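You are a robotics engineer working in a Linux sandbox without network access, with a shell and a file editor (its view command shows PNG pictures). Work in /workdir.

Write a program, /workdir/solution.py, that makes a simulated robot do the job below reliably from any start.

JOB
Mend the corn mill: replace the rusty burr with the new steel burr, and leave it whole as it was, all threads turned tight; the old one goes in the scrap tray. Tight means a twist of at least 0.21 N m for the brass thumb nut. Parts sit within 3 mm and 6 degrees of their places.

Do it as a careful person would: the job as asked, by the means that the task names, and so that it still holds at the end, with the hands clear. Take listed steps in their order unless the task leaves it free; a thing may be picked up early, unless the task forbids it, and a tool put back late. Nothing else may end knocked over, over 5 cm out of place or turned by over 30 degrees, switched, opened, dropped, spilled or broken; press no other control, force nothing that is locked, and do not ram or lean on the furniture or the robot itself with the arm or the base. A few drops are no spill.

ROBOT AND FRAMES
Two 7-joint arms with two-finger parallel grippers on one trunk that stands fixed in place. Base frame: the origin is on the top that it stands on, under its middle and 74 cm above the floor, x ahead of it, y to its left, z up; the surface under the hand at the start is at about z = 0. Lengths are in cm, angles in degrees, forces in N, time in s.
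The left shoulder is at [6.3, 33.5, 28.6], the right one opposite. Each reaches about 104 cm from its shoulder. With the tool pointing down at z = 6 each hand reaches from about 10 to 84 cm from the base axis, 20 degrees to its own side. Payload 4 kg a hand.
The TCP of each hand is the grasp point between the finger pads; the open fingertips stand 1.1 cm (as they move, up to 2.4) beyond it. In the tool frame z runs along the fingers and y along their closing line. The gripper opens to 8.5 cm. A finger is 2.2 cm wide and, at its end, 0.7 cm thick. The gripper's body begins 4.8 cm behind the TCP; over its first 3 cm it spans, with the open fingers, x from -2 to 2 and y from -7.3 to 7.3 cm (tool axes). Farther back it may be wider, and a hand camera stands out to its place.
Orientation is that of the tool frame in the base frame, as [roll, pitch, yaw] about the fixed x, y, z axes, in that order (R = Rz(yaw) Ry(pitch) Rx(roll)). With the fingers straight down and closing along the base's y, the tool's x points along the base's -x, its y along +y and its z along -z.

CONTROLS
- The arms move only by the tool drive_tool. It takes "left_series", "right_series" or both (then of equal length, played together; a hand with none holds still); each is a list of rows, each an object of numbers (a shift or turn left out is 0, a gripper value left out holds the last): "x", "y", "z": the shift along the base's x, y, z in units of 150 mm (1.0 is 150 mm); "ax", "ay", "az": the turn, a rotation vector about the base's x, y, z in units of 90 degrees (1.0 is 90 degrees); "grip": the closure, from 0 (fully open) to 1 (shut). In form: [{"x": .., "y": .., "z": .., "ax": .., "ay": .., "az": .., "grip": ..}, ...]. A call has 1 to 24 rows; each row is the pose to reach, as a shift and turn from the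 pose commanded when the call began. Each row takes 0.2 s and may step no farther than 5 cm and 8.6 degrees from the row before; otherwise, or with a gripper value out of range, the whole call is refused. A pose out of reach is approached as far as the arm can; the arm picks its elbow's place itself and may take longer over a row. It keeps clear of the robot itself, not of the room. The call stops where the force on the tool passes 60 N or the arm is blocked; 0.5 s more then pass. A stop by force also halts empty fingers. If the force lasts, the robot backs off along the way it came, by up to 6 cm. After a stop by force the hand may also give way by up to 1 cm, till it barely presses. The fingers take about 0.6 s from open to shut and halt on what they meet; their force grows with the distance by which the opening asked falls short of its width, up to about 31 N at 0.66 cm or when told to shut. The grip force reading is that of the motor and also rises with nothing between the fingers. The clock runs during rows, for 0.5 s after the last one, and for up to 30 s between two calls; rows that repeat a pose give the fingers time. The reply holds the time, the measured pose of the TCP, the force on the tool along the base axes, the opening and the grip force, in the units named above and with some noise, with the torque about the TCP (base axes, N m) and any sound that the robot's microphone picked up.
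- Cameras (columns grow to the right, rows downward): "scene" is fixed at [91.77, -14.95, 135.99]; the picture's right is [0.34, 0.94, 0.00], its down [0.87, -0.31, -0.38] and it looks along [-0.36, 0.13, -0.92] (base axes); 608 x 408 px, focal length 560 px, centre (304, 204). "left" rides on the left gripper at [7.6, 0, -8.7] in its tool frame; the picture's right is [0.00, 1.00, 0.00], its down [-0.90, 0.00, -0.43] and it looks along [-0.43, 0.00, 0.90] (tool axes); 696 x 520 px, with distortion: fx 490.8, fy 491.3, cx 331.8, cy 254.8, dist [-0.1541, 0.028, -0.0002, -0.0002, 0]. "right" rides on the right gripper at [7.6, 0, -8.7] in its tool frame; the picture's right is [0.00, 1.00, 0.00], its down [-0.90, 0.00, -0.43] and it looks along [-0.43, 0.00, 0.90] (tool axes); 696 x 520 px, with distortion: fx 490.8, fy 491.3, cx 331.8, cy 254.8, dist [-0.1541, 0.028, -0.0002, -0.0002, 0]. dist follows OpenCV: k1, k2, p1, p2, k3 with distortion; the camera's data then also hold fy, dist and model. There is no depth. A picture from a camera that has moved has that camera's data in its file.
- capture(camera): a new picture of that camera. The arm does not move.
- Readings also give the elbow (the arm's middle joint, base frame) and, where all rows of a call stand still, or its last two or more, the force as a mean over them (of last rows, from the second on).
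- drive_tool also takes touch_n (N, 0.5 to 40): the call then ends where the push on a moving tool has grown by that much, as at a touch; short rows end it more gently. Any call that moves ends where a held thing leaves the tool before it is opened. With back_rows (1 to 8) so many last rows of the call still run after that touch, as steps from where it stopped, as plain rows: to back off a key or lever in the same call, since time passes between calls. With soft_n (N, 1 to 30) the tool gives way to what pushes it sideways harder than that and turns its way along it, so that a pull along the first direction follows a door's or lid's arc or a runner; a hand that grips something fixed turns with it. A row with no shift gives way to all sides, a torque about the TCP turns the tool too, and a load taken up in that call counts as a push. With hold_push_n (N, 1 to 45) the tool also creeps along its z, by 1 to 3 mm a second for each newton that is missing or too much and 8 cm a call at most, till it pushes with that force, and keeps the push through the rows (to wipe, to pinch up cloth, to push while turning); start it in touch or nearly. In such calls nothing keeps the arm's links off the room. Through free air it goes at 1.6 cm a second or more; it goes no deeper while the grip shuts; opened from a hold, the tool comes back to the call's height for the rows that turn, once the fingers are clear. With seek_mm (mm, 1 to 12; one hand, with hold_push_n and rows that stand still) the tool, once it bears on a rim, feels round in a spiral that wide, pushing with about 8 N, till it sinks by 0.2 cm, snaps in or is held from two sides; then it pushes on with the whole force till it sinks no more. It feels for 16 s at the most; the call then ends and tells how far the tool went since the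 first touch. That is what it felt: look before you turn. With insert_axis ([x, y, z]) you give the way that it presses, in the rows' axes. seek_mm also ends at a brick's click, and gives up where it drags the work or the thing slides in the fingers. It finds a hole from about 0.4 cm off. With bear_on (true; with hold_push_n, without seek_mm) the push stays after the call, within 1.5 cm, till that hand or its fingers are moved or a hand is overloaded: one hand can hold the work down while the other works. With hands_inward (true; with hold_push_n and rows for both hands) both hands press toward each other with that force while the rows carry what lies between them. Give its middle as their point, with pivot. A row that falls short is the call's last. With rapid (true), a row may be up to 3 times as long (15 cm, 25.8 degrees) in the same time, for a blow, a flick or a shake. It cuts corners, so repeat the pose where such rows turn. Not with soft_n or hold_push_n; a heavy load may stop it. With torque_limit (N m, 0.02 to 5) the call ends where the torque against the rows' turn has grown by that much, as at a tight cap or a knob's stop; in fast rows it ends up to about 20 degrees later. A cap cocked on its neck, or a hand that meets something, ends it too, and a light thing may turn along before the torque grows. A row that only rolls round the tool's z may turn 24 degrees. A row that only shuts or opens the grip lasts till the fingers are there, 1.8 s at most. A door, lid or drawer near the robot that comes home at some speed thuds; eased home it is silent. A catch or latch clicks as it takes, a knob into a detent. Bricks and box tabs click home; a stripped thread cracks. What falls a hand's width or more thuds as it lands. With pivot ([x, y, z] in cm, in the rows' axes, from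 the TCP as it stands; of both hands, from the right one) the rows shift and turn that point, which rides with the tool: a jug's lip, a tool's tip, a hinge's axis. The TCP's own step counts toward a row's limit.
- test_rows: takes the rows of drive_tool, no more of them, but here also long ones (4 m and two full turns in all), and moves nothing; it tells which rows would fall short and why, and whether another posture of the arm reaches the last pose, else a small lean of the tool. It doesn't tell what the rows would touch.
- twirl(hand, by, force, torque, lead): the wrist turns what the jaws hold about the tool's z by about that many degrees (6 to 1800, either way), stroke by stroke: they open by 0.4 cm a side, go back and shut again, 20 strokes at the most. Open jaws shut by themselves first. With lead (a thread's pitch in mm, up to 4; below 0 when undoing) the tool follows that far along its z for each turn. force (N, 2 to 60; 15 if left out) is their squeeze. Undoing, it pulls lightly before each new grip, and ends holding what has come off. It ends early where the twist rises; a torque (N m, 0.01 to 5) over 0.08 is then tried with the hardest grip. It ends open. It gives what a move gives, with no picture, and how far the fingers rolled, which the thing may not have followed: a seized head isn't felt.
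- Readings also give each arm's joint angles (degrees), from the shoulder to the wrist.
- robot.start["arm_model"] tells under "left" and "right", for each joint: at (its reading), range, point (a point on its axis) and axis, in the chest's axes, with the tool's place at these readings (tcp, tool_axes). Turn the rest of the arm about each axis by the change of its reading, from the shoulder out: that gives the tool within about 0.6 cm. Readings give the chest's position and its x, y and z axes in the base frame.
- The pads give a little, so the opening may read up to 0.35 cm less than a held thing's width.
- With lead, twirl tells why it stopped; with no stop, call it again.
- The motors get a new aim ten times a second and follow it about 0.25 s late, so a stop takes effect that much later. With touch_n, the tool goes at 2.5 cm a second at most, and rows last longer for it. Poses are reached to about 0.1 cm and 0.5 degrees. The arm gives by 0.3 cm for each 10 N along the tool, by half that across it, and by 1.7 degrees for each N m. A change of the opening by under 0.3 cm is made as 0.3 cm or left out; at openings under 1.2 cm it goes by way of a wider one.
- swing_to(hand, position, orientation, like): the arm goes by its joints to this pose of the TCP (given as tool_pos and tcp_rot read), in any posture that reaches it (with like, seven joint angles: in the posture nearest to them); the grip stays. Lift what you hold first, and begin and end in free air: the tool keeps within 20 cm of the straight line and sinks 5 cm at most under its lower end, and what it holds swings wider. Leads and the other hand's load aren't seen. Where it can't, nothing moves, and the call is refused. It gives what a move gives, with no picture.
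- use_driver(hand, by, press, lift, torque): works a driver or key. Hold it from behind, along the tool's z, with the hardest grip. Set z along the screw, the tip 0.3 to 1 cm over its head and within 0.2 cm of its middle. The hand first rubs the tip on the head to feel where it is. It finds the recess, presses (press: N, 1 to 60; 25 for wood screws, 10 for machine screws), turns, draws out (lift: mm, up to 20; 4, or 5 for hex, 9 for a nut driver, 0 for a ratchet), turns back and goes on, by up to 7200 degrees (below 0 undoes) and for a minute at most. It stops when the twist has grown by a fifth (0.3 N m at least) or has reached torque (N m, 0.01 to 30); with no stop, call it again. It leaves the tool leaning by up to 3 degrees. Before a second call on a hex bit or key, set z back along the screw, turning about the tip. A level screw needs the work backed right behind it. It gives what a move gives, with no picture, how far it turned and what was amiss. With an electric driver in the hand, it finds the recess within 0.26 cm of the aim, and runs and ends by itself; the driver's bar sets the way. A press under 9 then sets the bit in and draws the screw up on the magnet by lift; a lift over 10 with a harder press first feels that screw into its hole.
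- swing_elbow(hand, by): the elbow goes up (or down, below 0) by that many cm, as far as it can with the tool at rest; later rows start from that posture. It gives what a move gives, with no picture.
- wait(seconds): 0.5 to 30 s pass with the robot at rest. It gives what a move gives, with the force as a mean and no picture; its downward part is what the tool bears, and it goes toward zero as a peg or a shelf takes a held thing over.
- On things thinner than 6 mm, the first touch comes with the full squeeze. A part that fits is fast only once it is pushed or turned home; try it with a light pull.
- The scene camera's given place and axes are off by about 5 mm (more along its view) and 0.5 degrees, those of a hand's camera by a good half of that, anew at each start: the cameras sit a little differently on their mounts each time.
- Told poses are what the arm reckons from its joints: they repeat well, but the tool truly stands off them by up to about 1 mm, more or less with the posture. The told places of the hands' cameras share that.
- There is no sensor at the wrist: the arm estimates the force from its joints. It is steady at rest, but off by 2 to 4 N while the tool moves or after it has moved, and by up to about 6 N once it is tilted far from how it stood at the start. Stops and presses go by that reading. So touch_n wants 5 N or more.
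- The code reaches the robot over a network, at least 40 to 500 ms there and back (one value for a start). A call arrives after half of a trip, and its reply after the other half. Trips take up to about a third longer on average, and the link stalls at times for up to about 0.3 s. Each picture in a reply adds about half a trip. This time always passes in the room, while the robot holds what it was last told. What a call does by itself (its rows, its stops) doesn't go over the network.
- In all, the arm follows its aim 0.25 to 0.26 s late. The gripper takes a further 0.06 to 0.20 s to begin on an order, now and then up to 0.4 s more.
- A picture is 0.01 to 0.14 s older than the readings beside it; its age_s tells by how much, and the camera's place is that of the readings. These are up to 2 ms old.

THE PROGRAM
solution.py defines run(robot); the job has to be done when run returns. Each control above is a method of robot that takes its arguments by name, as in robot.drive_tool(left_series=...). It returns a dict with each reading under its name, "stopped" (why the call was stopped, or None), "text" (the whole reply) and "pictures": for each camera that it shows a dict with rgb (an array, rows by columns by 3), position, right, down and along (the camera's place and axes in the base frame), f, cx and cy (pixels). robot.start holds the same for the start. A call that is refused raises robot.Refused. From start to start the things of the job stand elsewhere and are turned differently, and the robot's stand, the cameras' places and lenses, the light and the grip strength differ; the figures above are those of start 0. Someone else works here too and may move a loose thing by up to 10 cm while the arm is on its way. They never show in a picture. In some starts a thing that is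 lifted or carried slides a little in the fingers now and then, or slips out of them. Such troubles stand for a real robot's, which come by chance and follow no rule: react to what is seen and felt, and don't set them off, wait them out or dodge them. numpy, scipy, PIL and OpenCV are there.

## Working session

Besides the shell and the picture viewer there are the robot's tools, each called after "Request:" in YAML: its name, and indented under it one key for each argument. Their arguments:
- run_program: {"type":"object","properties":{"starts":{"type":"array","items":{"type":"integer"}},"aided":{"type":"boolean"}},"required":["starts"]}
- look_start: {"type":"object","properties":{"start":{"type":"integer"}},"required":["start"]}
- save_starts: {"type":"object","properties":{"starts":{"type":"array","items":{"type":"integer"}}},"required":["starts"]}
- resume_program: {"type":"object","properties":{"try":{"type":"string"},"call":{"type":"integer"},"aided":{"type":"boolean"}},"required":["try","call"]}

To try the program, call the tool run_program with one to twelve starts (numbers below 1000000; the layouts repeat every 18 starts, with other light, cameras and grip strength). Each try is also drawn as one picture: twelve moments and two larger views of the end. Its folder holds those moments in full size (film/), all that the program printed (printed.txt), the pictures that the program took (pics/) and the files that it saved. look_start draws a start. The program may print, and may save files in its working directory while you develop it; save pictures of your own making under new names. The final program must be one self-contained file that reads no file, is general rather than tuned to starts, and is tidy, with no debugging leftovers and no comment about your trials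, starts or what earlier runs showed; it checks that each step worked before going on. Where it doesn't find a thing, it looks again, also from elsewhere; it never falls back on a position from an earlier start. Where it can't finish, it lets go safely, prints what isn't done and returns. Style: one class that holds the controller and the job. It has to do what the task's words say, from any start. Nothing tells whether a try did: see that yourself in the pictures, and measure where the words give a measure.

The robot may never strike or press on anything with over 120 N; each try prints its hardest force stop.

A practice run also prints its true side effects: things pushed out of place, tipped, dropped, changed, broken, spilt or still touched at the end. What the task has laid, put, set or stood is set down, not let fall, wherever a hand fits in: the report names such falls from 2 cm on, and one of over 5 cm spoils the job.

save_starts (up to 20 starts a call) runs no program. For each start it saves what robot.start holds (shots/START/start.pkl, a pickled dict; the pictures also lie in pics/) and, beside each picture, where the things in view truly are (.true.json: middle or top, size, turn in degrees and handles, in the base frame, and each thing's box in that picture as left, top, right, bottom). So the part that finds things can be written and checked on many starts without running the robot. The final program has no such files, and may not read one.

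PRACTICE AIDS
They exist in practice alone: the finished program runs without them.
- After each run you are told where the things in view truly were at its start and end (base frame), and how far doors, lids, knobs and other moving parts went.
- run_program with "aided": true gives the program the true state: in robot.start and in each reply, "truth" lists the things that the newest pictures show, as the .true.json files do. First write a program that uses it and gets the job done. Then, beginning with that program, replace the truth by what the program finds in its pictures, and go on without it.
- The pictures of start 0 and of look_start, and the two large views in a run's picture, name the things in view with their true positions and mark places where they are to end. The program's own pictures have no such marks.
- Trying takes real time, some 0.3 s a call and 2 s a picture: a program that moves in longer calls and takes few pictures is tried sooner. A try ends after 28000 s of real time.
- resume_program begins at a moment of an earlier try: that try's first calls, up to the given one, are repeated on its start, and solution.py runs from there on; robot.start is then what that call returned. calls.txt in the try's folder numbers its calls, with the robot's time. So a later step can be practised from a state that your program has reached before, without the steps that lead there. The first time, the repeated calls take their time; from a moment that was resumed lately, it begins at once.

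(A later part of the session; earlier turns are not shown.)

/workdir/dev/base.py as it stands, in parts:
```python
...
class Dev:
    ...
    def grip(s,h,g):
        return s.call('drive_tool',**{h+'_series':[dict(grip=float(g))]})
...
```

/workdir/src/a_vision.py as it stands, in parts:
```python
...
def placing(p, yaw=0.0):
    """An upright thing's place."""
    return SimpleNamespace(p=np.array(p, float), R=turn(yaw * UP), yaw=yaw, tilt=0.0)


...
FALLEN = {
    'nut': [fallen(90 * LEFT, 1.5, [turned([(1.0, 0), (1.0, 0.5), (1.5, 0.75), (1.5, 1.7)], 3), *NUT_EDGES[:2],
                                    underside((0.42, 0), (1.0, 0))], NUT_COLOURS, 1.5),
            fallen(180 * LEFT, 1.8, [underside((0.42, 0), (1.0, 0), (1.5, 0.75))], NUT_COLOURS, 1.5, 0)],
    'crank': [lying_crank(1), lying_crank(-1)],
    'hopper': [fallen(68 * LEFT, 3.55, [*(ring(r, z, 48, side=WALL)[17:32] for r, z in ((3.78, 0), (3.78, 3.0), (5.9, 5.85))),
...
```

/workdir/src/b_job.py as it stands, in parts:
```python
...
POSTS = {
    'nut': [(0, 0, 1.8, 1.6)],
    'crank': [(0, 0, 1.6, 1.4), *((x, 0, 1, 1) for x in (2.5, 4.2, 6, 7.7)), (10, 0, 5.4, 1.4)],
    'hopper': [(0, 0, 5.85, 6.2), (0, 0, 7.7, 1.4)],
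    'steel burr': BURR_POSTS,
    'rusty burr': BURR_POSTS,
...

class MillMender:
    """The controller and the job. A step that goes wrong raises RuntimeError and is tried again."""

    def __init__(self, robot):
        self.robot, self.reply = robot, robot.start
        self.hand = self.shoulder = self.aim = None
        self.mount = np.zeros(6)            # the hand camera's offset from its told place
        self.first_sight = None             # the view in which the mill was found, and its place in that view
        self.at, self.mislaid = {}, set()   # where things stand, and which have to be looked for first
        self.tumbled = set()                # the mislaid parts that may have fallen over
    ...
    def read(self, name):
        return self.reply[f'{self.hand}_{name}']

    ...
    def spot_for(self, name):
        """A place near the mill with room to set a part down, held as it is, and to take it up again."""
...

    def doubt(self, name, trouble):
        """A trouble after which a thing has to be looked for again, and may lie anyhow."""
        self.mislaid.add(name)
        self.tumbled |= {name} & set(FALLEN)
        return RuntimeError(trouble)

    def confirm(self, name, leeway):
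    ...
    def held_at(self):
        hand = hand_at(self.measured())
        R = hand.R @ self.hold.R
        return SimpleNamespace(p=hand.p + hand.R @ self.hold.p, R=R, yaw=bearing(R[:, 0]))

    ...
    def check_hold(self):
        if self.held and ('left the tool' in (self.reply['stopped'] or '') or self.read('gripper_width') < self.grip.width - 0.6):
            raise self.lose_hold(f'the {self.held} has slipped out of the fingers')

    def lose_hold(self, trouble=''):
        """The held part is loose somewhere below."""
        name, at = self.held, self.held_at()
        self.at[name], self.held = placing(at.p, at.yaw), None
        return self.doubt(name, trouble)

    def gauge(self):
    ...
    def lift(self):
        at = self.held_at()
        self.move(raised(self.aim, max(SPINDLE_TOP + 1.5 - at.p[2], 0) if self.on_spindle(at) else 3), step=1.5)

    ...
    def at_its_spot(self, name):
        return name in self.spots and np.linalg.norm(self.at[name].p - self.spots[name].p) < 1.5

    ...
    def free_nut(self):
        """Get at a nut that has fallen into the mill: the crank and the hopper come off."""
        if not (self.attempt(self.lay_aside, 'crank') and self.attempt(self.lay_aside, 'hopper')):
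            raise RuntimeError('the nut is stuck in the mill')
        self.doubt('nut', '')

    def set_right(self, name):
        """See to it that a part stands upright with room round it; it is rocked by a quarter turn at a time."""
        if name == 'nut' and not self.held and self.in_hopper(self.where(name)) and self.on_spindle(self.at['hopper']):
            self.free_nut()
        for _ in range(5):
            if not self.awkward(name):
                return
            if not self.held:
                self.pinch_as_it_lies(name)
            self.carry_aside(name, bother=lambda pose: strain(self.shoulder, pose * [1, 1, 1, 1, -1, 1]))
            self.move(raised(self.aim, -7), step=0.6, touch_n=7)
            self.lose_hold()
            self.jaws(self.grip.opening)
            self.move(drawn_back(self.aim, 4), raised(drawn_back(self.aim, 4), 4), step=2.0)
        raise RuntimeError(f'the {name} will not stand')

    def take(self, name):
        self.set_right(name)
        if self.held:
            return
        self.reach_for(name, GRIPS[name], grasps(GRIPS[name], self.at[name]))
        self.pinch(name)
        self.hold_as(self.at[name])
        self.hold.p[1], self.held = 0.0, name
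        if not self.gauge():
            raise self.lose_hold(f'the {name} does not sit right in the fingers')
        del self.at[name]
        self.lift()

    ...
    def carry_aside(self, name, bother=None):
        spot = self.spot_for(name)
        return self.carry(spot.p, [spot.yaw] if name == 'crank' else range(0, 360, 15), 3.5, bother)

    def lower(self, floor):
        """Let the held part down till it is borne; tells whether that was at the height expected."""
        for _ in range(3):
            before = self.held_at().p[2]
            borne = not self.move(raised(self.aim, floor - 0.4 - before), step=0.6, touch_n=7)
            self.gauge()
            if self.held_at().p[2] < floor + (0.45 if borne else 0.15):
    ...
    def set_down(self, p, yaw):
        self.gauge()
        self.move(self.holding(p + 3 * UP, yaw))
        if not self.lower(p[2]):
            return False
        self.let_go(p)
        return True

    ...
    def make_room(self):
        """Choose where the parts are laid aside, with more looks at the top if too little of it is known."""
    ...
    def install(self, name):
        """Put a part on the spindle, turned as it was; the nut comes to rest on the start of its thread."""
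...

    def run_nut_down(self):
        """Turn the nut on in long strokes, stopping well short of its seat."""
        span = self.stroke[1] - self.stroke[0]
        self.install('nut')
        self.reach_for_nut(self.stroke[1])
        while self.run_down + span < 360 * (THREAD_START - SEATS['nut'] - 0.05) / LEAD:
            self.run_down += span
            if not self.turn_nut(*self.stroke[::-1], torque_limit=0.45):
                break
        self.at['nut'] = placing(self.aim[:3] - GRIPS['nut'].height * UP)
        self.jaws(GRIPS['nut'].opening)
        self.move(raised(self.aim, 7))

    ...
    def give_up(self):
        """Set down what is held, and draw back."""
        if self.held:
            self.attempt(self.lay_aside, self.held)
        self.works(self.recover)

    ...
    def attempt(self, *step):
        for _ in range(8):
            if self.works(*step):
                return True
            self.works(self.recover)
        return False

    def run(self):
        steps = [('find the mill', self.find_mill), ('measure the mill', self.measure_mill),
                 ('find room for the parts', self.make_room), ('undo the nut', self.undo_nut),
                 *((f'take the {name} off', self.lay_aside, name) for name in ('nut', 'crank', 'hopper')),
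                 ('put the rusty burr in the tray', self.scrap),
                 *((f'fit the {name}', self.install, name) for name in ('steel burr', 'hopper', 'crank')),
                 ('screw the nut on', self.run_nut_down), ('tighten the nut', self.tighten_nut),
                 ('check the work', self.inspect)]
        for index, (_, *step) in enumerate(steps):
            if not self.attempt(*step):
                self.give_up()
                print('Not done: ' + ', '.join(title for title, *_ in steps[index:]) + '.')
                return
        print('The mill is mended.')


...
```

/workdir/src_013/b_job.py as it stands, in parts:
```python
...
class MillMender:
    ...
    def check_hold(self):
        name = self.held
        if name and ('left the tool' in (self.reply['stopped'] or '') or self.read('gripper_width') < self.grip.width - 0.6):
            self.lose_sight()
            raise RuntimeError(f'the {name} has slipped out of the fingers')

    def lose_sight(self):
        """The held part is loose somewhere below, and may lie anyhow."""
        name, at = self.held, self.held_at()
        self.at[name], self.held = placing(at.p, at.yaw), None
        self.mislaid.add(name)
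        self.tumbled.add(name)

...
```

```bash
cd /workdir && cat src/a_vision.py
```

```text
"""Mend the corn mill: take it apart, change the burr, and build it up again.

Lengths are in cm and angles in degrees. A part's origin is the middle of its bore at its underside.
A tool pose is [x, y, z, azimuth, lean, roll]: the azimuth is the bearing of the camera's side of the
hand, and a lean tips the fingers toward that bearing.
"""
from types import SimpleNamespace

import cv2
import numpy as np
from scipy.spatial.transform import Rotation

AHEAD, LEFT, UP = np.eye(3)
WOOD, STEEL, IRON, BRASS, RED, RUST, PAPER, HIDDEN = (1 << k for k in range(8))
TABLE_COLOUR = np.array([0.17, 0.325])      # redness and yellowness: the logarithms of red to green and green to blue


# ---------------------------------------------------------------- geometry

def unit(azimuth):
    return np.array([np.cos(np.radians(azimuth)), np.sin(np.radians(azimuth)), 0.0])


def bearing(v):
    return np.degrees(np.arctan2(v[1], v[0]))


def wrap(angle, period=360.0):
    return (angle + period / 2) % period - period / 2


def turn(vector):
    return Rotation.from_rotvec(vector, degrees=True).as_matrix()


def place_of(p, R):
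    """A thing's place; its yaw is told by an axis that lies about level."""
    yaw = bearing(R[:, 0]) if abs(R[2, 0]) < 0.6 else bearing(R[:, 1]) - 90
    return SimpleNamespace(p=np.array(p, float), R=R, yaw=yaw, tilt=np.degrees(np.arccos(np.clip(R[2, 2], -1, 1))))


def placing(p, yaw=0.0):
    """An upright thing's place."""
    return SimpleNamespace(p=np.array(p, float), R=turn(yaw * UP), yaw=yaw, tilt=0.0)


def on_its_side(at):
    return 45 < at.tilt < 135


def spread_out(points, at):
    """Points of a thing in the base frame; further columns are kept."""
    points = np.array(points, float)
    points[:, :3] = points[:, :3] @ at.R.T + at.p
    return points


# ---------------------------------------------------------------- what the things look like
# An edge sample is [point, tangent, side it is seen from]; a patch is [point, colours, wanted or not].

WALL = None


def ring(radius, z, count=30, x=0.0, side=UP):
    """A circle on a face that looks to a side, or round a wall."""
    return np.array([[*(radius * unit(a) + [x, 0, z]), *unit(a + 90), *(unit(a) if side is WALL else side)]
                     for a in np.arange(count) * 360 / count])


def line(a, b, count, side=UP):
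    a, b = np.array(a, float), np.array(b, float)
    return np.array([[*(a + (b - a) * (k + 0.5) / count), *((b - a) / np.linalg.norm(b - a)), *side]
                     for k in range(count)])


def repeated(edges, times, first=0.0):
    return np.vstack([(edges.reshape(-1, 3) @ turn((first + k * 360 / times) * UP).T).reshape(-1, 9)
                      for k in range(times)])


def shifted(samples, x=0.0, y=0.0, z=0.0):
    return samples + np.pad([x, y, z], (0, samples.shape[1] - 3))


def hexagon(flats, z, count):
    return repeated(line((flats / 2, -flats / 4.2, z), (flats / 2, flats / 4.2, z), count), 6)


def stripe(start, end, width, z, count, y=0.0):
    return np.vstack([line((start, y + s, z), (end, y + s, z), count) for s in (-width / 2, width / 2)])


def oblong(x, y, z, corner):
    return repeated(np.vstack([line((x, corner - y, z), (x, y - corner, z), 12),
                               line((corner - x, y, z), (x - corner, y, z), 12)]), 2)


def patches(samples, colours, wanted=True):
    return np.array([[*s[:3], colours, wanted] for s in samples])


def shape(edges, colours, size, period):
    """A thing as it stands; a fit needs so many of its edge samples in view for a full score."""
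    edges = np.vstack(edges)
    return SimpleNamespace(edges=edges, patches=np.vstack(colours), size=size, period=period,
                           enough=0.4 * len(edges), rest=placing((0, 0, 0)))


def burr_shape(colour, face):
    return shape([ring(2.8, 2.2, 48), hexagon(1.68, 2.2, 6), repeated(stripe(1.5, 2.5, 0.14, 2.2, 2, 0.4), 18)],
                 [patches(ring(1.25, 2.2, 6), face), patches(ring(2.25, 2.2, 18), face),
                  patches(ring(3.9, 0.0, 12), colour, False)], 2.8, 60)


NUT_EDGES = [ring(1.35, 1.8), ring(0.42, 1.8), ring(1.49, 0.7, side=WALL)]
ARM_EDGES = [stripe(1.8, 8.5, 1.54, 0.73, 14), ring(0.91, 5.24, 14, x=10)]
SPOKE_EDGES = [stripe(1.4, 3.5, 0.4, 3.42, 6), line((3.6, -0.15, 3.42), (3.6, 0.15, 3.42), 3),
               *(line((1.8, 0.2 * s, 2.85), (3.2, 0.2 * s, 2.85), 4, (0, s, 0)) for s in (-1, 1))]
FUNNEL_EDGES = [ring(6.19, 5.85), ring(6.19, 5.28, side=WALL), ring(5.78, 5.85), ring(3.33, 3.05),
                repeated(np.vstack(SPOKE_EDGES), 3, 30)]
PLATE_EDGES = [oblong(7.47, 5.98, 0.68, 0.6)] + [shifted(hexagon(1.17, 1.36, 1), x, y)
                                                  for x in (-6.2, 6.2) for y in (-4.7, 4.7)]
LEAFLET_LEAN = np.array([0.0, 13.5, 26.5])
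SHAPES = {
    'nut': shape(NUT_EDGES, [patches(ring(0.9, 1.8, 8), BRASS), patches(ring(1.3, 1.2, 8), BRASS),
                             patches(ring(0.15, 1.8, 3), WOOD, False), patches(ring(2.5, 0.6, 10), BRASS, False)], 1.5, 0),
    'crank': shape([ring(1.4, 1.6), ring(1.4, 0.0, side=WALL), hexagon(1.06, 1.6, 5), *ARM_EDGES],
                   [patches(ring(1.0, 1.6, 8), IRON), patches(stripe(2, 8, 0.8, 0.7, 5), IRON),
                    patches(stripe(2.5, 8, 3.2, 0.7, 4), IRON, False),
                    patches(ring(0.6, 4.5, 4, x=10), WOOD | RUST)], 6.0, 360),
    'hopper': shape([*FUNNEL_EDGES, ring(1.3, 7.7, 24), ring(0.74, 7.7, 24)],
                    [patches(ring(4.4, 4.3, 12), STEEL), patches(ring(5.6, 5.6, 16), STEEL),
                     patches(ring(7.2, 5.5, 16), STEEL, False)], 4.0, 120),
    'steel burr': burr_shape(STEEL, STEEL | IRON),
    'rusty burr': burr_shape(RUST, RUST),
    'tray': shape([oblong(6.43, 5.48, 2.35, 1.2)],
                  [patches(oblong(5.3, 4.3, 1.0, 0)[::2], STEEL | RUST), patches(ring(2.5, 0.4, 6), STEEL | RUST),
                   patches(oblong(7.6, 6.6, 1.5, 0)[::2], STEEL, False)], 6.0, 180),
    'bare mill': shape([*PLATE_EDGES, ring(4.59, 6.9), ring(3.98, 6.9), ring(0.3, 17.4, 16)],
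                       [patches(ring(4.3, 6.9, 12), RED), patches(stripe(-7, 7, 7, 0.8, 2), RED)], 6.0, 180),
    'mill': shape([*PLATE_EDGES, shifted(np.vstack(FUNNEL_EDGES), z=6.2), shifted(np.vstack(ARM_EDGES), z=14),
                   shifted(np.vstack(NUT_EDGES), z=15.6)],
                  [patches(ring(5.2, 11.3, 16), STEEL), patches(ring(0.9, 17.4, 6), BRASS),
                   patches(stripe(2.5, 8.5, 0.6, 14.7, 4), IRON), patches(oblong(6.8, 5.3, 0.8, 1.5)[::4], RED),
                   patches(oblong(9.5, 8, 0, 0)[::6], RED, False)], 6.0, 360),
    'leaflet': shape([line((-21, 0, 0), (21, 0, 0), 24), line((-21, 13.5, 26.5), (21, 13.5, 26.5), 12)]
                     + [line((x, 0, 0), (x, 13.5, 26.5), 16) for x in (-21, 21)],
                     [patches(line((-21, 0, 0), (21, 0, 0), 10)[:, :3] + k * LEAFLET_LEAN, colours, wanted)
                      for k, colours, wanted in ((0.03, PAPER, True), (0.3, WOOD, False), (0.55, PAPER, True),
                                                 (0.95, PAPER, True))]
                     + [patches(line((x, 0, 0), (x, 13.5, 26.5), 6), PAPER, abs(x) < 21) for x in (-23, -20, 20, 23)]
                     + [patches(line((-21, -1.5, 0), (21, -1.5, 0), 12), WOOD)], 15.0, 360),
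}


def outline(profile, side, count, x=0.0):
    """The outline of a turned wall, given as pairs of radius and height, seen from one side."""
    return np.vstack([shifted(line(r * across + z * UP, r2 * across + z2 * UP, count, side), x)
                      for (r, z), (r2, z2) in zip(profile, profile[1:]) for across in np.cross([side, -side], UP)])


def turned(profile, count):
    """The edges of a turned wall that has tipped ahead."""
    return np.vstack([outline(profile, -AHEAD, count), *(ring(r, z, side=WALL) for r, z in profile)])


def underside(*circles):
    return np.vstack([ring(r, z, side=-UP) for r, z in circles])


def fallen(tilt, height, edges, colours, size, period=360, enough=0.8):
    """A thing that has fallen over by a tilt (a rotation vector), which leaves its origin at a height."""
    edges, R = np.vstack(edges), turn(tilt)
    points = edges[:, :3] @ R.T
    round_it = np.array([points[np.argmax(points @ unit(a))] + 1.3 * unit(a) for a in range(0, 360, 30)]) @ R
    thing = shape([edges], [*colours, patches(round_it, colours[0][0, 3], False)], size, period)
    thing.enough, thing.rest = enough * (edges[:, 6:] @ R[2] > 0.5).sum(), place_of(height * UP, R)
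    return thing


def lying_crank(side):
    knob = outline([(0.8, 0.8), (1.25, 2.2), (1.4, 3.6), (0.91, 5.24)], side * LEFT, 4, x=10)
    hub = [ring(1.4, 1.6), underside((1.4, 0)), ring(1.4, 0, side=WALL), ring(1.4, 1.6, side=WALL)]
    arm = [line((1.8, 0.77 * side, z), (8.5, 0.77 * side, z), 14, side * LEFT) for z in (0, 0.73)]
    colours = [patches(stripe(2, 9, 0.8, 0.36, 6), IRON), patches(ring(1.0, 0.8, 8), IRON),
               patches(outline([(0.7, 1.2), (1.0, 4.0)], LEFT, 3, x=10), RUST),
               *(patches(stripe(2.5, 7.5, 0, z, 3), IRON | STEEL, False) for z in (-1.2, 1.9))]
    return fallen(82 * side * AHEAD, 1.3, [knob, *hub, *arm], colours, 6.0)


def lying_burr(colour):
    return fallen(90 * LEFT, 2.8, [turned([(2.8, 0), (2.8, 2.2)], 6), SHAPES['steel burr'].edges, underside((2.8, 0))],
                  [patches(ring(2.1, 1.1, 12), colour)], 2.8)


NUT_COLOURS = [patches(ring(1.15, 1.2, 8), BRASS), patches(ring(0.7, 0.3, 6), BRASS)]
FALLEN = {
    'nut': [fallen(90 * LEFT, 1.5, [turned([(1.0, 0), (1.0, 0.5), (1.5, 0.75), (1.5, 1.7)], 3), *NUT_EDGES[:2],
                                    underside((0.42, 0), (1.0, 0))], NUT_COLOURS, 1.5),
            fallen(180 * LEFT, 1.8, [underside((0.42, 0), (1.0, 0), (1.5, 0.75))], NUT_COLOURS, 1.5, 0)],
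    'crank': [lying_crank(1), lying_crank(-1)],
    'hopper': [fallen(68 * LEFT, 3.55, [*(ring(r, z, 48, side=WALL)[17:32] for r, z in ((3.78, 0), (3.78, 3.0), (5.9, 5.85))),
                                       ring(5.82, 5.9, 20), ring(0.74, 7.7, 12), outline([(1.3, 6.5), (1.3, 7.7)], -AHEAD, 5)],
                      [patches(stripe(-3.2, -2.4, w, z, 1), STEEL | IRON) for w in (1.5, 4.5) for z in (0.7, 2.0)]
                      + [patches(stripe(-0.8, 0.8, 1, 7, 2), STEEL | IRON), patches(stripe(3, 5, 4, 5.7, 1), STEEL | IRON)], 4.0),
               fallen(180 * LEFT, 7.5, [underside((3.78, 0), (3.36, 0), (1.3, 2.8), (0.76, 2.8), (6.2, 5.6))],
                      [patches(ring(r, z, 12), STEEL | IRON) for r, z in ((3.57, 0), (1.03, 2.8), (5.4, 4.8))], 8.0, 0)],
    'steel burr': [lying_burr(STEEL | IRON),
                   fallen(180 * LEFT, 2.2, [ring(2.8, 0, 48, side=-UP), hexagon(1.68, 0, 6) * np.repeat([1, -1], [8, 1])],
                          [patches(ring(r, 0, 12), STEEL) for r in (1.4, 2.25)], 2.8, 60, enough=1.4)],
    'rusty burr': [lying_burr(RUST)],
}


# ---------------------------------------------------------------- pictures

def colour_cast(colours, light):
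    """By how much a picture's wood is redder and yellower than the table's is."""
    cast = np.zeros(2)
    for leeway in (0.17, 0.12, 0.12):
        woody = (abs(colours - TABLE_COLOUR - cast).max(axis=2) < leeway) & (light > 90)
        if woody.mean() > 0.05:
            cast = np.average(colours[woody], axis=0, weights=light[woody] ** 4) - TABLE_COLOUR
    return cast


def colour_labels(image):
    """Colour flags for each pixel."""
    colours, light = -np.diff(np.log(image + 4)), image.max(axis=2)
    red_clipped = (image[..., 0] > 246) & (image[..., 1] < 250) & (colours[..., 1] > 0.17)
    colours[red_clipped, 0] = np.maximum(colours[red_clipped, 0], TABLE_COLOUR[0])
    redness, yellowness = np.moveaxis(colours - colour_cast(colours[::4, ::4], light[::4, ::4]), 2, 0)
    glare = (image[..., :2].min(axis=2) > 205) & (redness < 0.09)
    wood = (abs(redness - 0.19) < 0.12) & (abs(yellowness - 0.37) < 0.15) & (light > 55)
    return (WOOD * wood
            + STEEL * ((redness < 0.08) & (redness + yellowness < 0.17) & (light > 55))
            + IRON * ((redness < 0.12) & (yellowness < 0.16) & (light < 110))
            + BRASS * ((yellowness > 0.6) | (yellowness - redness > 0.4) | glare)
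            + RED * ((redness > 0.36) & (yellowness < 0.2))
            + RUST * ((redness > 0.3) & (abs(yellowness - 0.38) < 0.22))
            + PAPER * ((abs(redness - 0.03) < 0.08) & (abs(yellowness - 0.1) < 0.11) & (light > 95))).astype(np.uint8)


def view_of(picture):
    """A picture with its camera, its colour flags and its grain (the edges' direction, as a doubled angle)."""
    image = cv2.GaussianBlur(np.asarray(picture['rgb'], np.float32), (0, 0), 0.7)
    gx, gy = (cv2.Sobel(image, -1, k, 1 - k, scale=1 / 8) for k in (1, 0))
    xx, yy, xy = (cv2.GaussianBlur((a * b).sum(axis=2), (0, 0), 0.8) for a, b in ((gx, gx), (gy, gy), (gx, gy)))
    labels = colour_labels(image)
    bare = cv2.erode(labels & WOOD, np.ones((5, 5), np.uint8))
    axes = np.array([picture['right'], picture['down'], picture['along']]).T
    return SimpleNamespace(
        image=image, labels=labels, grain=np.dstack([yy - xx, -2 * xy]) * ((1 - bare) / (xx + yy + 60))[..., None],
        p=np.array(picture['position'], float), R=Rotation.from_matrix(axes).as_matrix(),
        focal=np.array([picture['f'], picture.get('fy', picture['f'])]), centre=np.array([picture['cx'], picture['cy']]),
        dist=np.array(picture.get('dist', np.zeros(5)), float))


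def remounted(view, change):
    """The view with its camera shifted and turned in its own axes."""
    return SimpleNamespace(**dict(vars(view), p=view.p + view.R @ change[:3], R=view.R @ turn(change[3:])))


def project(view, points):
    c = (points - view.p) @ view.R
    x, y = (c[..., k] / np.maximum(c[..., 2], 1e-3) for k in (0, 1))
    r = np.minimum(x * x + y * y, 1.5)
    k1, k2, p1, p2, k3 = view.dist
    g = 1 + r * (k1 + r * (k2 + r * k3))
    return np.stack([x * g + 2 * p1 * x * y + p2 * (r + 2 * x * x),
                     y * g + p1 * (r + 2 * y * y) + 2 * p2 * x * y], axis=-1) * view.focal + view.centre


def hide(view, points):
    """Flag the pixels that a convex body covers."""
    points = points[(points - view.p) @ view.R[:, 2] > 0.5 * np.linalg.norm(points - view.p, axis=1)]
    if len(points):
        cv2.fillConvexPoly(view.labels, cv2.convexHull(np.round(project(view, points)).astype(np.int32)), HIDDEN)


def fingertip(opening):
    """How far the fingertips stand beyond the TCP."""
    return 2.35 - 1.2 * (opening / 8.5) ** 2.5


def hide_fingers(view, hand, opening):
    y, tip = opening / 2, fingertip(opening)
    for side in (-1, 1):
        for solid in ([(y, tip), (y + 0.9, tip), (y + 1.7, tip - 1.9), (y, tip - 3.8), (y + 1.7, tip - 3.8)],
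                      [(y + 0.1, tip - 3.2), (y + 2.4, tip - 3.2), (7.3, -5.0), (y * 0.8, -5.5)]):
            hide(view, spread_out([(x, side * a, b) for a, b in solid for x in (-1.1, 1.2)], hand))


def top_only(view, bodies):
    """The view with some convex bodies hidden, and all that lies beyond the top."""
    wood = cv2.morphologyEx(view.labels & WOOD, cv2.MORPH_OPEN, np.ones((11, 11), np.uint8))
    if wood.any():
        cv2.fillConvexPoly(wood, cv2.convexHull(cv2.findNonZero(wood)), WOOD)
    view = SimpleNamespace(**dict(vars(view), labels=np.where(wood, view.labels, HIDDEN).astype(np.uint8)))
    for points in bodies:
        hide(view, points)
    return view


def without_glare(view):
    """The view with no white glare counted as brass."""
    return SimpleNamespace(**dict(vars(view), labels=view.labels - (view.labels & BRASS) * (view.labels & (STEEL | PAPER) > 0)))


def labels_at(view, uv):
    height, width = view.labels.shape
    u, v = np.round(uv[..., 0]).astype(int), np.round(uv[..., 1]).astype(int)
    inside = (u > 1) & (u < width - 2) & (v > 1) & (v < height - 2)
    return np.where(inside, view.labels[v * inside, u * inside], HIDDEN)


def read_at(layer, uv):
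    return cv2.remap(layer, np.clip(uv, -9, 9999).astype(np.float32), None, cv2.INTER_LINEAR)


def edges_in(view, edges, p, R):
    """Pixels, directions and visibility of a thing's edge samples, for one place or a stack of places."""
    points, tangents, sides = (edges[:, k:k + 3] @ np.swapaxes(R, -1, -2) for k in (0, 3, 6))
    points = points + p[..., None, :]
    uv = project(view, points)
    along = project(view, points + 0.02 * tangents) - uv
    sight = view.p - points
    seen = ((sight * sides).sum(axis=-1) > 0.15 * np.linalg.norm(sight, axis=-1)) & (labels_at(view, uv) != HIDDEN)
    return uv, along / (np.linalg.norm(along, axis=-1, keepdims=True) + 1e-12), seen


def along_grain(grain, along):
    return grain[..., 0] * (along[..., 0] ** 2 - along[..., 1] ** 2) + grain[..., 1] * 2 * along[..., 0] * along[..., 1]


def colour_score(views, thing, p, R):
    """How well the colours agree at a stack of places; both the thing and its surroundings have to."""
    points = thing.patches[:, :3] @ np.swapaxes(R, -1, -2) + p[:, None]
    labels = np.array([labels_at(view, project(view, points)) for view in views])
    seen, wanted = labels != HIDDEN, thing.patches[:, 4] > 0
    agree = (((labels & thing.patches[:, 3].astype(int)) > 0) == wanted) & seen
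    score = agree[..., wanted].sum(axis=(0, 2)) / np.maximum(seen[..., wanted].sum(axis=(0, 2)), 0.5 * wanted.sum())
    return score * (1 - (seen & ~agree)[..., ~wanted].sum(axis=(0, 2)) / (seen[..., ~wanted].sum(axis=(0, 2)) + 4))


def edge_score(views, thing, p, R, blur):
    """How well the edges agree at a stack of places, with the pictures' edges smeared by blur cm."""
    total, count = 0.0, 0
    for view in views:
        pixels = max(0.5, blur * view.focal[0] / np.linalg.norm(p[0] - view.p))
        uv, along, seen = edges_in(view, thing.edges, p, R)
        grain = read_at(cv2.GaussianBlur(view.grain, (0, 0), pixels), uv)
        total += (along_grain(grain, along) * seen).sum(axis=1) * (1 + pixels / 3)
        count += seen.sum(axis=1)
    return total / np.maximum(count, thing.enough)


def nearest_edges(view, edges, p, R, reach):
    """For each edge sample the picture's nearest edge within reach pixels: place, normal, weight, visibility."""
    uv, along, seen = edges_in(view, edges, p, R)
    normal = along[:, ::-1] * [1, -1]
    steps = np.arange(-reach - 1, reach + 1.01, 0.5)
    across = uv[:, None] + steps[:, None] * normal[:, None]
    profile = sum(read_at(view.image, across + k * along[:, None]) for k in (-1.5, 0, 1.5)) / 3
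    slope = np.linalg.norm(profile[:, 2:] - profile[:, :-2], axis=2)
    before, here, after, steps = slope[:, :-2], slope[:, 1:-1], slope[:, 2:], steps[2:-2]
    grain = read_at(view.grain, across[:, 2:-2])
    parallel = along_grain(grain, along[:, None]) > 0.8 * np.linalg.norm(grain, axis=2)
    weight = ((here >= before) & (here > after) & parallel) * here ** 2 / (here ** 2 + 25)
    best = np.arange(len(uv)), np.argmax(weight * np.exp(-(steps / reach) ** 2), axis=1)
    fraction = np.clip(0.25 * (before - after)[best] / np.minimum((before - 2 * here + after)[best], -1e-6), -0.3, 0.3)
    return uv + (steps[best[1]] + fraction)[:, None] * normal, normal, weight[best] * seen, seen


def displaced(guess, x, azimuth):
    """Places reached from a guess by shifts and turns, given along and across a bearing."""
    axes = turn(azimuth * UP)
    return guess.p + x[..., :3] @ axes.T, turn(x[..., 3:6] @ axes.T) @ guess.R


def refine(views, thing, guess, doubt, azimuth=0.0, first=np.zeros(6), mount_doubt=np.zeros(6), reaches=(5, 3, 2, 2)):
    """Fit a thing's place (and the camera's mount) to the pictures' edges; a doubt of 0 fixes that freedom."""
    doubt, x = np.array([*doubt, *mount_doubt], float), np.array([*first, *np.zeros(6)])
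    free = np.flatnonzero(doubt)

    def state(x):
        return [remounted(view, x[6:]) for view in views], *displaced(guess, x, azimuth)

    def misses(x):
        cameras, p, R = state(x)
        points = thing.edges[:, :3] @ R.T + p
        return np.concatenate([((project(c, points) - m[0]) * m[1]).sum(axis=1) for c, m in zip(cameras, matches)])

    for reach in reaches:
        cameras, p, R = state(x)
        matches = [nearest_edges(camera, thing.edges, p, R, reach) for camera in cameras]
        weight, seen = (np.concatenate([m[k] for m in matches]) for k in (2, 3))
        miss, step = misses(x), np.zeros(len(free))
        slope = np.array([misses(x + 0.001 * doubt[k] * np.eye(12)[k]) - miss for k in free]).T * 1000
        for _ in range(4):
            trust = 0.3 * weight / (1 + ((miss + slope @ step) / (0.4 * reach)) ** 2) ** 2
            step = -np.linalg.solve(slope.T @ (trust[:, None] * slope) + np.eye(len(free)),
                                    slope.T @ (trust * miss) + x[free] / doubt[free])
        x[free] += step * doubt[free]
    cameras, p, R = state(x)
    return SimpleNamespace(**vars(place_of(p, R)), x=x,
                           edges=(weight / (1 + (misses(x) / 1.2) ** 4)).sum() / max(seen.sum(), thing.enough),
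                           colours=colour_score(cameras, thing, p[None], R[None])[0])


def search(views, thing, guess, bounds, azimuth=0.0):
    """The best place of a thing within bounds of a guess: by colour first, then by ever sharper edges."""
    random = np.random.default_rng(0)
    bounds = np.array([*bounds[:5], min(bounds[5], thing.period / 2)], float)
    scale = np.array([1, 1, 1] + [57.3 / thing.size] * 3)
    step = min(bounds[0] / 2, max(0.6, thing.size / 7))
    count = int(np.clip(np.prod(np.maximum(1.5 * bounds / scale / step, 1)), 1000, 60000))
    x = random.uniform(-1, 1, (count, 6)) * bounds * (np.arange(count) > 0)[:, None]
    x = x[np.argsort(-colour_score(views, thing, *displaced(guess, x, azimuth)))[:1000], None]
    for keep in (64, 32, 16, 10, 6, 4, 3, 3):
        p, R = displaced(guess, x.reshape(-1, 6), azimuth)
        score = (colour_score(views, thing, p, R) + edge_score(views, thing, p, R, 0.6 * step)).reshape(len(x), -1)
        order = np.argsort(-score.max(axis=1))[:keep]
        parents = x[order, score.argmax(axis=1)[order]]
        noise = random.normal(size=(keep, 640 // keep, 6)) * np.minimum(step * scale, bounds / 2)
        noise[:, 0] = 0
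        x, step = np.clip(parents[:, None] + noise, -bounds, bounds), 0.65 * step
    fits = [refine(views, thing, guess, bounds / 2, azimuth, first, reaches=(8, 5, 3, 2, 2)) for first in parents]
    best = max(fits, key=merit)
    spun = np.array([[*best.x[:5], yaw] for yaw in np.arange(-bounds[5], bounds[5] + 1)])
    first = spun[np.argmax(edge_score(views, thing, *displaced(guess, spun, azimuth), 0.03))]
    return max(best, refine(views, thing, guess, bounds / 2, azimuth, first), key=merit)


def merit(fit):
    return fit.edges + 0.3 * fit.colours


def plausible(fit):
    return fit.edges > 0.38 and fit.colours > 0.4


def lie_of(name, at):
    """The shape that goes with the way in which a thing lies."""
    return min((SHAPES[name], *FALLEN.get(name, ())), key=lambda thing: np.linalg.norm(thing.rest.R[2] - at.R[2]))


def best_lie(view, name, p, reach, floor_under):
    """The best fit of a part that has fallen near a place, over all the ways in which it can come to lie or lean."""
    fits = []
    for thing in (SHAPES[name], *FALLEN[name]):
        start = place_of([*p[:2], thing.rest.p[2] + floor_under(p)], thing.rest.R)
        fit = search([view], thing, start, [reach, reach, 0, 0, 0, 180])
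        fit.p[2] = thing.rest.p[2] + floor_under(fit.p)
        fit = search([view], thing, fit, [1.5 * thing.size, 1.5 * thing.size, 0, 0, 0, 180])
        for rise in (thing.size / 4, 0):
            leaning = search([view], thing, fit, [1.5, 1.5, rise, 20, 20, 10])
            if leaning.p[2] > thing.rest.p[2] - 0.2:
                break
        fits.append(leaning if merit(leaning) > merit(fit) + 0.1 else fit)
    return max(fits, key=lambda fit: merit(fit) * min(fit.colours, 0.7))
```

```bash
cd /workdir && ls dev runs | head -120; cat dev/build.sh; cat dev/wrap.py; cat dev/x_fall.py; cat dev/dry.py
```

```text
dev:
base.py
build.sh
cal.pkl
cal2.pkl
cast.pkl
crop.py
dims.pkl
dims.py
dims2.py
dims3.py
dry.py
e1.py
e2.py
e3.py
e4.py
e5.py
e6.py
e8.py
e9.py
fit0.py
log.py
mont.py
mot.py
pics.py
proxy.py
q1.py
q2.py
q3.py
q4.py
q5.py
q6.py
q7.py
q8.py
start1.pkl
t_cast.py
t_cast2.py
t_cast3.py
t_cradle.py
t_fall.py
t_h.py
t_hand.py
t_k.py
t_lab.py
t_lies.py
t_re.py
t_scene.py
tags.py
tr.sh
vis.py
vt.py
wrap.py
x_drop.py
x_fall.py
x_torque.py

runs:
002_start1
003_start1
004_start1
005_start1
006_start1
007_start1
008_start0
008_start10
008_start16
008_start6
009_start0
009_start1
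009_start10
009_start11
009_start13
009_start14
009_start16
009_start2
009_start3
009_start5
009_start6
009_start8
010_start0
010_start1
010_start10
010_start12
010_start13
010_start16
010_start2
010_start3
010_start4
010_start6
010_start7
010_start9
011_start18
011_start19
011_start20
011_start21
011_start22
011_start23
011_start26
011_start28
011_start29
011_start31
011_start33
011_start34
012_start36
012_start37
012_start38
012_start39
012_start40
012_start41
012_start42
012_start43
012_start44
012_start45
012_start46
012_start47
013_start48
013_start49
013_start50
013_start51
013_start52
#!/bin/sh
cd /workdir
if [ "$1" = final ]; then cat src/a_vision.py src/b_job.py > solution.py; else shift; cat src/a_vision.py src/b_job.py dev/wrap.py "$@" > solution.py; fi
python -m py_compile solution.py && rm -rf __pycache__


# ======== development only: log of calls, pictures and fits ========
import pickle as _pk, time as _tm, sys as _sys
_N={'nut':'brass thumb nut','crank':'mill crank','hopper':'mill hopper','rusty burr':'rusty burr','steel burr':'steel burr','tray':'scrap','leaflet':'leaflet','mill':'mill hopper'}
def _true(truth,name):
    T={t['name']:t for t in truth or []}
    if _N[name] not in T: return None
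    t=T[_N[name]]; yaw=t['yaw']
    if name=='tray': return placing(np.array(t['top'])*[1,1,0],yaw)
    c=np.array(t['centre'],float)
    if name=='leaflet': return placing(c*[1,1,0]-9.65*unit(yaw+90),yaw)
    if name=='mill': return placing(c*[1,1,0],yaw)
    if name=='crank':
        s=np.radians(t['tilt']); c=c-(4.9*np.cos(s)+2.7*np.sin(s))*unit(yaw)-[0,0,2.7*np.cos(s)-4.9*np.sin(s)]
    else: c[2]-={'nut':0.9,'hopper':3.85}.get(name,1.1)
    a=placing(c,yaw); a.tilt=t['tilt']; return a
_TR=open('trace.txt','w'); _S=SimpleNamespace(job=None,truth=None)
def _say(*a): print(*a,file=_TR,flush=True)
def _stack():
    f=_sys._getframe(2); o=[]; name=''
    while f:
        if f.f_locals.get('self') is _S.job and f.f_code.co_name not in('call','attempt','works','run','<genexpr>','<listcomp>','look'):
            o.append(f.f_code.co_name); name=name or (f.f_locals.get('name') if f.f_code.co_name not in('use',) else '') or ''
        f=f.f_back
    return '.'.join(o[::-1])+(':'+name.replace(' ','_') if name else '')
def _r(v,n=2): return ' '.join(f'{x:.{n}f}' for x in v)
class _Log:
    def __init__(self, robot):
        self._r=robot; self.Refused,self.start,self._n,self._f=robot.Refused,robot.start,0,open('log.pkl','wb')
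        self._rec('start',{},robot.start,'start')
    def _rec(self,name,k,rep,tag):
        pics={c:dict(p,rgb=cv2.imencode('.png',np.ascontiguousarray(p['rgb']),[cv2.IMWRITE_PNG_COMPRESSION,1])[1].tobytes()) for c,p in rep.get('pictures',{}).items()}
        if pics: _S.truth=rep.get('truth')
        _pk.dump(dict(n=self._n,name=name,args=k,tag=tag,cpu=_tm.process_time(),wall=_tm.time(),rep=dict(rep,pictures=pics),mount=None if _S.job is None else _S.job.mount),self._f); self._f.flush()
    def __getattr__(self,name):
        def f(**k):
            tag=_stack()
            try: rep=getattr(self._r,name)(**k)
            except self.Refused as e:
                _say(self._n,tag,name,'REFUSED',e); raise
            if name!='test_rows': self._n+=1
            self._rec(name,k,rep,tag); h=_S.job.hand or 'right'
            if name=='test_rows':
                if 'every row' not in rep['text']: _say('    test',tag,rep['text'][:200])
            elif 't' in rep:
                e=rep[h+'_tcp_rot']; extra=[x for x in rep['text'][rep['text'].find('chest axes'):].split('\n')[1:] if not x.startswith('stopped')]
                _say(f"{self._n} t{rep['t']:.0f} {tag} {'' if name=='drive_tool' else name} [{_r(rep[h+'_tool_pos'])} | {e[2]:.0f} {-e[1]:.1f} {wrap(e[0]-180):.1f}] F{_r(rep[h+'_force'],0)} Mz{rep[h+'_moment'][2]} w{rep[h+'_gripper_width']} J{_r(rep[h+'_joint angles'],0)} e{rep[h+'_elbow'][2]:.0f} {(rep['stopped'] or '')[:110]} {extra or ''}")
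            else: _say(self._n,'PIC',tag)
            return rep
        return f
_plausible=plausible
_MID={'nut':(0,0,0.9),'crank':(4.9,0,2.7),'hopper':(0,0,3.85),'steel burr':(0,0,1.1),'rusty burr':(0,0,1.1)}
def plausible(fit):
    L=_sys._getframe(1).f_locals; name=L.get('name') if _sys._getframe(1).f_code.co_name in('note','glimpse') else _S.job.held or 'mill'
    if not getattr(fit,'said',0):
        fit.said=1; t=_true(_S.truth,name); per=SHAPES[name].period; e=fit.p-t.p if t else 0
        if t and name in _MID and max(t.tilt,fit.tilt)>15: e=fit.p+fit.R@_MID[name]-[x['centre'] for x in _S.truth if x['name']==_N[name]][0]
        _say(f"      fit {name} [{_r(fit.p)}] yaw {fit.yaw:.1f} tilt {fit.tilt:.1f} e{fit.edges:.2f} c{fit.colours:.2f}"+('' if _plausible(fit) else ' NO')+(f" ERR {_r(e)} yaw {wrap(fit.yaw-t.yaw,per) if per else 0:.1f} true tilt {t.tilt}" if t else '')+(' mount '+_r(fit.x[6:]) if fit.x[6:].any() else ''))
    return _plausible(fit)
_print=print
def print(*a,**k):
    if 'file' not in k: _print('!!!',*a,file=_TR,flush=True); _print(f"t{_S.job.reply['t']:.0f}",end=' ')
    _print(*a,**k)
_choose=MillMender.spot_for
def _choose2(self,name):
    new=name not in self.spots; at=_choose(self,name)
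    if new: _say('   SPOT',name,_r(at.p,0),round(at.yaw))
    return at
MillMender.spot_for=_choose2
def _after(job): pass
def run(robot):
    _S.job=J=MillMender(_Log(robot)); J.run(); _after(J); print(f'cpu {_tm.process_time():.0f}')

# ---- experiment: drop each part on purpose from the carrying height and let the program recover
import os as _os
_NUM=int(_os.getcwd().rsplit('start',1)[-1]) if 'start' in _os.getcwd() else 0
_S.drop=False; _rng=np.random.default_rng(_NUM)
_series=MillMender.series
def _series2(self,poses,opening=None):
    out=_series(self,poses,opening)
    if _S.drop and self.held and _sys._getframe(1).f_code.co_name=='move' and 'carry' in _stack():
        P=np.array(poses); d=np.linalg.norm(P[:,:2]-self.at['mill'].p[:2],axis=1); e=np.linalg.norm(P[:,:2]-P[-1,:2],axis=1)
        ok=np.flatnonzero((P[:,2]>P[:,2].max()-3)&(d>(11 if self.held!='nut' else 8))&((e>9)|(self.held!='rusty burr')))
        if len(ok):
            k=int(_rng.choice(ok)); rows=out[f'{self.hand}_series']; _S.drop=False
            for r in rows[k:]: r['grip']=float(1-(self.grip.width+0.8)/8.53)
            del rows[k+4:]; _say('   DROP',self.held,'row',k,_r(poses[k])); name=self.held
            self.call('drive_tool',**out); self.aim=self.measured(); self.lose_sight(); self.jaws(0); raise RuntimeError('dropped '+name)
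    return out
MillMender.series=_series2
def run(robot):
    _S.job=J=MillMender(_Log(robot))
    for step in (J.find_mill,J.measure_mill,J.make_room,J.undo_nut): J.attempt(step)
    for name in ('nut','crank','hopper','rusty burr','steel burr'):
        _S.drop=True; t=J.reply['t']
        ok=J.attempt(*((J.scrap,) if name=='rusty burr' else (J.install,name) if name=='steel burr' else (J.lay_aside,name)))
        T=[x for x in _S.truth or [] if x['name']==_N[name]]
        print('RESULT',name,ok,'not dropped' if _S.drop else '',f"{J.reply['t']-t:.0f}s",[(x['centre'],x['tilt']) for x in T])
        if not ok:
            _S.drop=False; J.give_up()
            if J.held: break
            if name in J.mislaid: J.at.pop(name,None)
        if J.reply['t']>1100: break
    print('end')
"""dry run with a fake robot and fake fits, to catch python errors and see the plans"""
import sys,pickle,json,numpy as np,time,os
from scipy.spatial.transform import Rotation
s=int(sys.argv[1]); os.makedirs(f'/tmp/dry{s}',exist_ok=True); os.chdir(f'/tmp/dry{s}'); G={}; exec(compile(open('/workdir/solution.py').read(),'solution.py','exec'),G)
globals().update({k:v for k,v in G.items() if k not in('print','run','__builtins__')})
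st0=pickle.load(open(f'/workdir/shots/{s}/start.pkl','rb')); T=[]
for c in ['left','right','scene']: T+=json.load(open(f'/workdir/shots/{s}/pics/000_{c}.true.json'))['things']
W={n:_true(T,n) for n in _N}; M=W['mill']
if W['leaflet'] is None: W['leaflet']=placing([-12,M.p[1],0],90)
for n in('nut','crank','hopper','rusty burr'): W[n]=placing(M.p+SEATS[n]*UP,M.yaw)
W['steel burr'].p[2]=0
class R:
    class Refused(Exception): pass
    def __init__(self):
        self.start=st0; self.st={k:v for k,v in st0.items() if k not in('pictures','truth')}; self.st['pictures']={}; self.held=None; self.turned=0
    def hand(self,h): return SimpleNamespace(p=np.array(self.st[h+'_tool_pos'],float),R=Rotation.from_euler('xyz',self.st[h+'_tcp_rot'],degrees=True).as_matrix())
    def drive_tool(self,**k):
        self.st['stopped']=None
        for h in('left','right'):
            rows=k.get(h+'_series')
            if not rows: continue
            assert len(rows)<=24; json.dumps(k)
            V=np.array([[r.get(a,0) for a in('x','y','z','ax','ay','az')] for r in [{}]+rows]); d=np.diff(V,axis=0)
            assert np.linalg.norm(d[:,:3],axis=1).max()*15<=5, 'step'
            a=np.linalg.norm(d[:,3:],axis=1).max()*90
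            if a>8.6 and (np.abs(d[:,3:5]).max()>1e-4 or a>24): print('turn step',a)
            H=self.hand(h); self.st[h+'_tool_pos']=list(H.p+V[-1,:3]*15)
            self.st[h+'_tcp_rot']=list(Rotation.from_matrix(turn(V[-1,3:]*90)@H.R).as_euler('xyz',degrees=True)); H=self.hand(h)
            if self.held:
                Rr=H.R@self.hold.R; W[self.held]=SimpleNamespace(p=H.p+H.R@self.hold.p,R=Rr,yaw=bearing(Rr[:,0]))
                p=W[self.held].p
                if 'touch_n' in k and V[-1,2]<0:
                    fl=(16.3 if self.held=='nut' else SEATS[self.held]) if np.hypot(*(p-M.p)[:2])<1 else 0.4 if np.hypot(*(p-W['tray'].p)[:2])<3 else 0
                    if p[2]<fl: self.st[h+'_tool_pos'][2]+=fl-p[2]; p[2]=fl; self.st['stopped']='touch'
            if 'grip' in rows[-1]:
                w=8.53*(1-rows[-1]['grip'])
                if w<0.1:
                    n=min(GRIPS,key=lambda n:np.linalg.norm(W[n].p+GRIPS[n].height*UP-(GRIPS[n].back)*unit(bearing(H.R[:,0]))-H.p)); w=GRIPS[n].width
                    self.held=n; self.hold=SimpleNamespace(p=(W[n].p-H.p)@H.R,R=H.R.T@W[n].R)
                else: self.held=None
                self.st[h+'_gripper_width']=w
            self.st[h+'_joint angles']=[0]*7
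        self.st['t']+=0.2*len(rows or k['left_series'])+0.8
        return dict(self.st)
    def swing_to(self,hand,position,orientation,like=None):
        json.dumps([position,orientation,like]); self.st[hand+'_tool_pos']=position; self.st[hand+'_tcp_rot']=orientation; self.st['t']+=8; return dict(self.st)
    def swing_elbow(self,**k): return dict(self.st)
    def capture(self,camera):
        p=dict(st0['pictures'][camera])
        if camera!='scene': p=dict(st0['pictures']['scene'])
        return dict(stopped=None,text='',pictures={camera:p})
    def test_rows(self,**k):
        json.dumps(k); return dict(stopped=None,text='every row',pictures={})
    def twirl(self,**k): json.dumps(k); W['nut'].p[2]=15.6; return dict(self.st,stopped='torque asked')
def fake(views,thing,guess,*a,**k):
    n=[n for n in SHAPES if SHAPES[n] is thing][0]; w=W[n]; yaw=guess.yaw+wrap(w.yaw-guess.yaw,thing.period) if thing.period else guess.yaw
    return SimpleNamespace(p=w.p.copy(),R=turn((yaw-w.yaw)*UP)@w.R,yaw=yaw,tilt=0,x=np.zeros(12),edges=1,colours=1)
G['search']=G['refine']=fake; G['hide_fingers']=lambda *a:None
G['labels_at']=lambda v,uv:(((uv-M.p)@unit(M.yaw+90)>-15)&(np.linalg.norm(uv-M.p,axis=-1)<36))*1; G['project']=lambda v,p:p
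G['run'](R())
```

```bash
cd /workdir && cp -r src src_014_pre && python - <<'EOF'
import re
p='src/b_job.py'; s=open(p).read()
def rep(a,b,n=1):
    global s
    assert s.count(a)==n,(a,s.count(a))
    s=s.replace(a,b)
rep('''class MillMender:
''','''class Stuck(Exception):
    """A step has gone wrong too often."""


class MillMender:
''')
rep('''    def doubt(self, name, trouble):
        """A trouble after which a thing has to be looked for again, and may lie anyhow."""
        self.mislaid.add(name)
        self.tumbled |= {name} & set(FALLEN)
        return RuntimeError(trouble)
''','''    def mislay(self, name):
        """From now on a thing has to be looked for, and may lie anyhow."""
        self.mislaid.add(name)
        self.tumbled |= {name} & set(FALLEN)

    def doubt(self, name, trouble):
        """A trouble that leaves a thing mislaid."""
        self.mislay(name)
        return RuntimeError(trouble)
''')
rep('''        if self.held and ('left the tool' in (self.reply['stopped'] or '') or self.read('gripper_width') < self.grip.width - 0.6):
            raise self.lose_hold(f'the {self.held} has slipped out of the fingers')

    def lose_hold(self, trouble=''):
        """The held part is loose somewhere below."""
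        name, at = self.held, self.held_at()
        self.at[name], self.held = placing(at.p, at.yaw), None
        return self.doubt(name, trouble)
''','''        name = self.held
        if name and ('left the tool' in (self.reply['stopped'] or '') or self.read('gripper_width') < self.grip.width - 0.6):
            self.lose_hold()
            raise RuntimeError(f'the {name} has slipped out of the fingers')

    def lose_hold(self):
        """The held part is loose somewhere below."""
        name, at = self.held, self.held_at()
        self.at[name], self.held = placing(at.p, at.yaw), None
        self.mislay(name)
''')
rep('''        if not (self.attempt(self.lay_aside, 'crank') and self.attempt(self.lay_aside, 'hopper')):
            raise RuntimeError('the nut is stuck in the mill')
        self.doubt('nut', '')
''','''        self.make_room()
        for name in ('crank', 'hopper'):
            self.attempt(self.lay_aside, name)
        self.mislay('nut')
''')
rep('''            raise self.lose_hold(f'the {name} does not sit right in the fingers')
''','''            self.lose_hold()
            raise RuntimeError(f'the {name} does not sit right in the fingers')
''')
rep('''        spot = self.spot_for(name)
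        self.set_right(name)
        if not self.held and self.at_its_spot(name):
            return
        self.take(name)
        if not self.set_down(spot.p, self.carry_aside(name)):
            self.table.room[np.linalg.norm(self.table.cells - spot.p, axis=2) < 5 + POSTS[name][0][3]] = 0
            del self.spots[name]
            raise''','''        self.set_right(name)
        if not self.held and self.at_its_spot(name):
            return
        self.take(name)
        spot = self.spot_for(name)
        if not self.set_down(spot.p, self.carry_aside(name)):
            self.table.room[np.linalg.norm(self.table.cells - spot.p, axis=2) < 5 + POSTS[name][0][3]] = 0
            raise''')
rep('''    def run_nut_down(self):
        """Turn the nut on in long strokes, stopping well short of its seat."""
        span = self.stroke[1] - self.stroke[0]
        self.install('nut')
''','''    def run_nut_down(self):
        """Turn the nut on in long strokes, stopping well short of its seat."""
        span = self.stroke[1] - self.stroke[0]
        self.set_right('nut')
        for name in ('hopper', 'crank') if not self.held else ():       # in case they came off to free the nut
            self.attempt(self.install, name)
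        self.install('nut')
''')
rep('''        if self.held:
            self.lift()
        elif''','''        if self.held:
            self.spots.pop(self.held, None)
            self.lift()
        elif''')
rep('''        if self.held:
            self.attempt(self.lay_aside, self.held)
        self.works(self.recover)

    def works(self, step, *arguments):
        try:
            step(*arguments)
''','''        for _ in range(4):
            if self.held:
                self.works(self.lay_aside, self.held)
                self.works(self.recover)

    def works(self, step, *arguments, **options):
        try:
            step(*arguments, **options)
''')
rep('''            if self.works(*step):
                return True
            self.works(self.recover)
        return False
''','''            if self.works(*step):
                return
            self.works(self.recover)
        raise Stuck
''')
rep('''            if not self.attempt(*step):
                self.give_up()
''','''            try:
                self.attempt(*step)
            except Stuck:
                self.give_up()
''')
open(p,'w').write(s)
EOF
sh dev/build.sh dev && (time python dev/dry.py 1) 2>&1 | tail -20
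```

```text
t342 The mill is mended.
t342 cpu 7

real	0m7.208s
user	0m6.641s
sys	0m0.170s
```

```bash
cd /workdir && for s in 0 10 16 6; do python dev/dry.py $s 2>&1 | tail -4; done; cat dev/t_scene.py
```

```text
t330 The mill is mended.
t330 cpu 7
t317 The mill is mended.
t317 cpu 6
t324 Trouble: the arm finds no way there
t329 The mill is mended.
t329 cpu 6
t318 The mill is mended.
t318 cpu 7
from vt import *
for s in range(18):
    st=pickle.load(open(f'/workdir/shots/{s}/start.pkl','rb')); v=view_of(st['pictures']['scene']); T=json.load(open(f'/workdir/shots/{s}/pics/000_scene.true.json'))['things']; o=f'{s:2d}'; t0=time.time()
    for name,c,r in(('mill',(45,0,0),55),('tray',None,45),('steel burr',None,40),('leaflet',None,55)):
        f=search([v],SHAPES[name],placing(c or M.p),[r,r,0,0,0,180]); t=true(T,name)
        if name=='mill': M=f
        e=err(f,t,name) if t else np.r_[f.p,f.yaw]; o+=f' | {name[:4]}{" " if t else "?"}{np.hypot(*e[:2]):4.1f} {e[3]:4.0f} e{f.edges:.2f} c{f.colours:.2f}'
    print(o,round(time.time()-t0,1))
```

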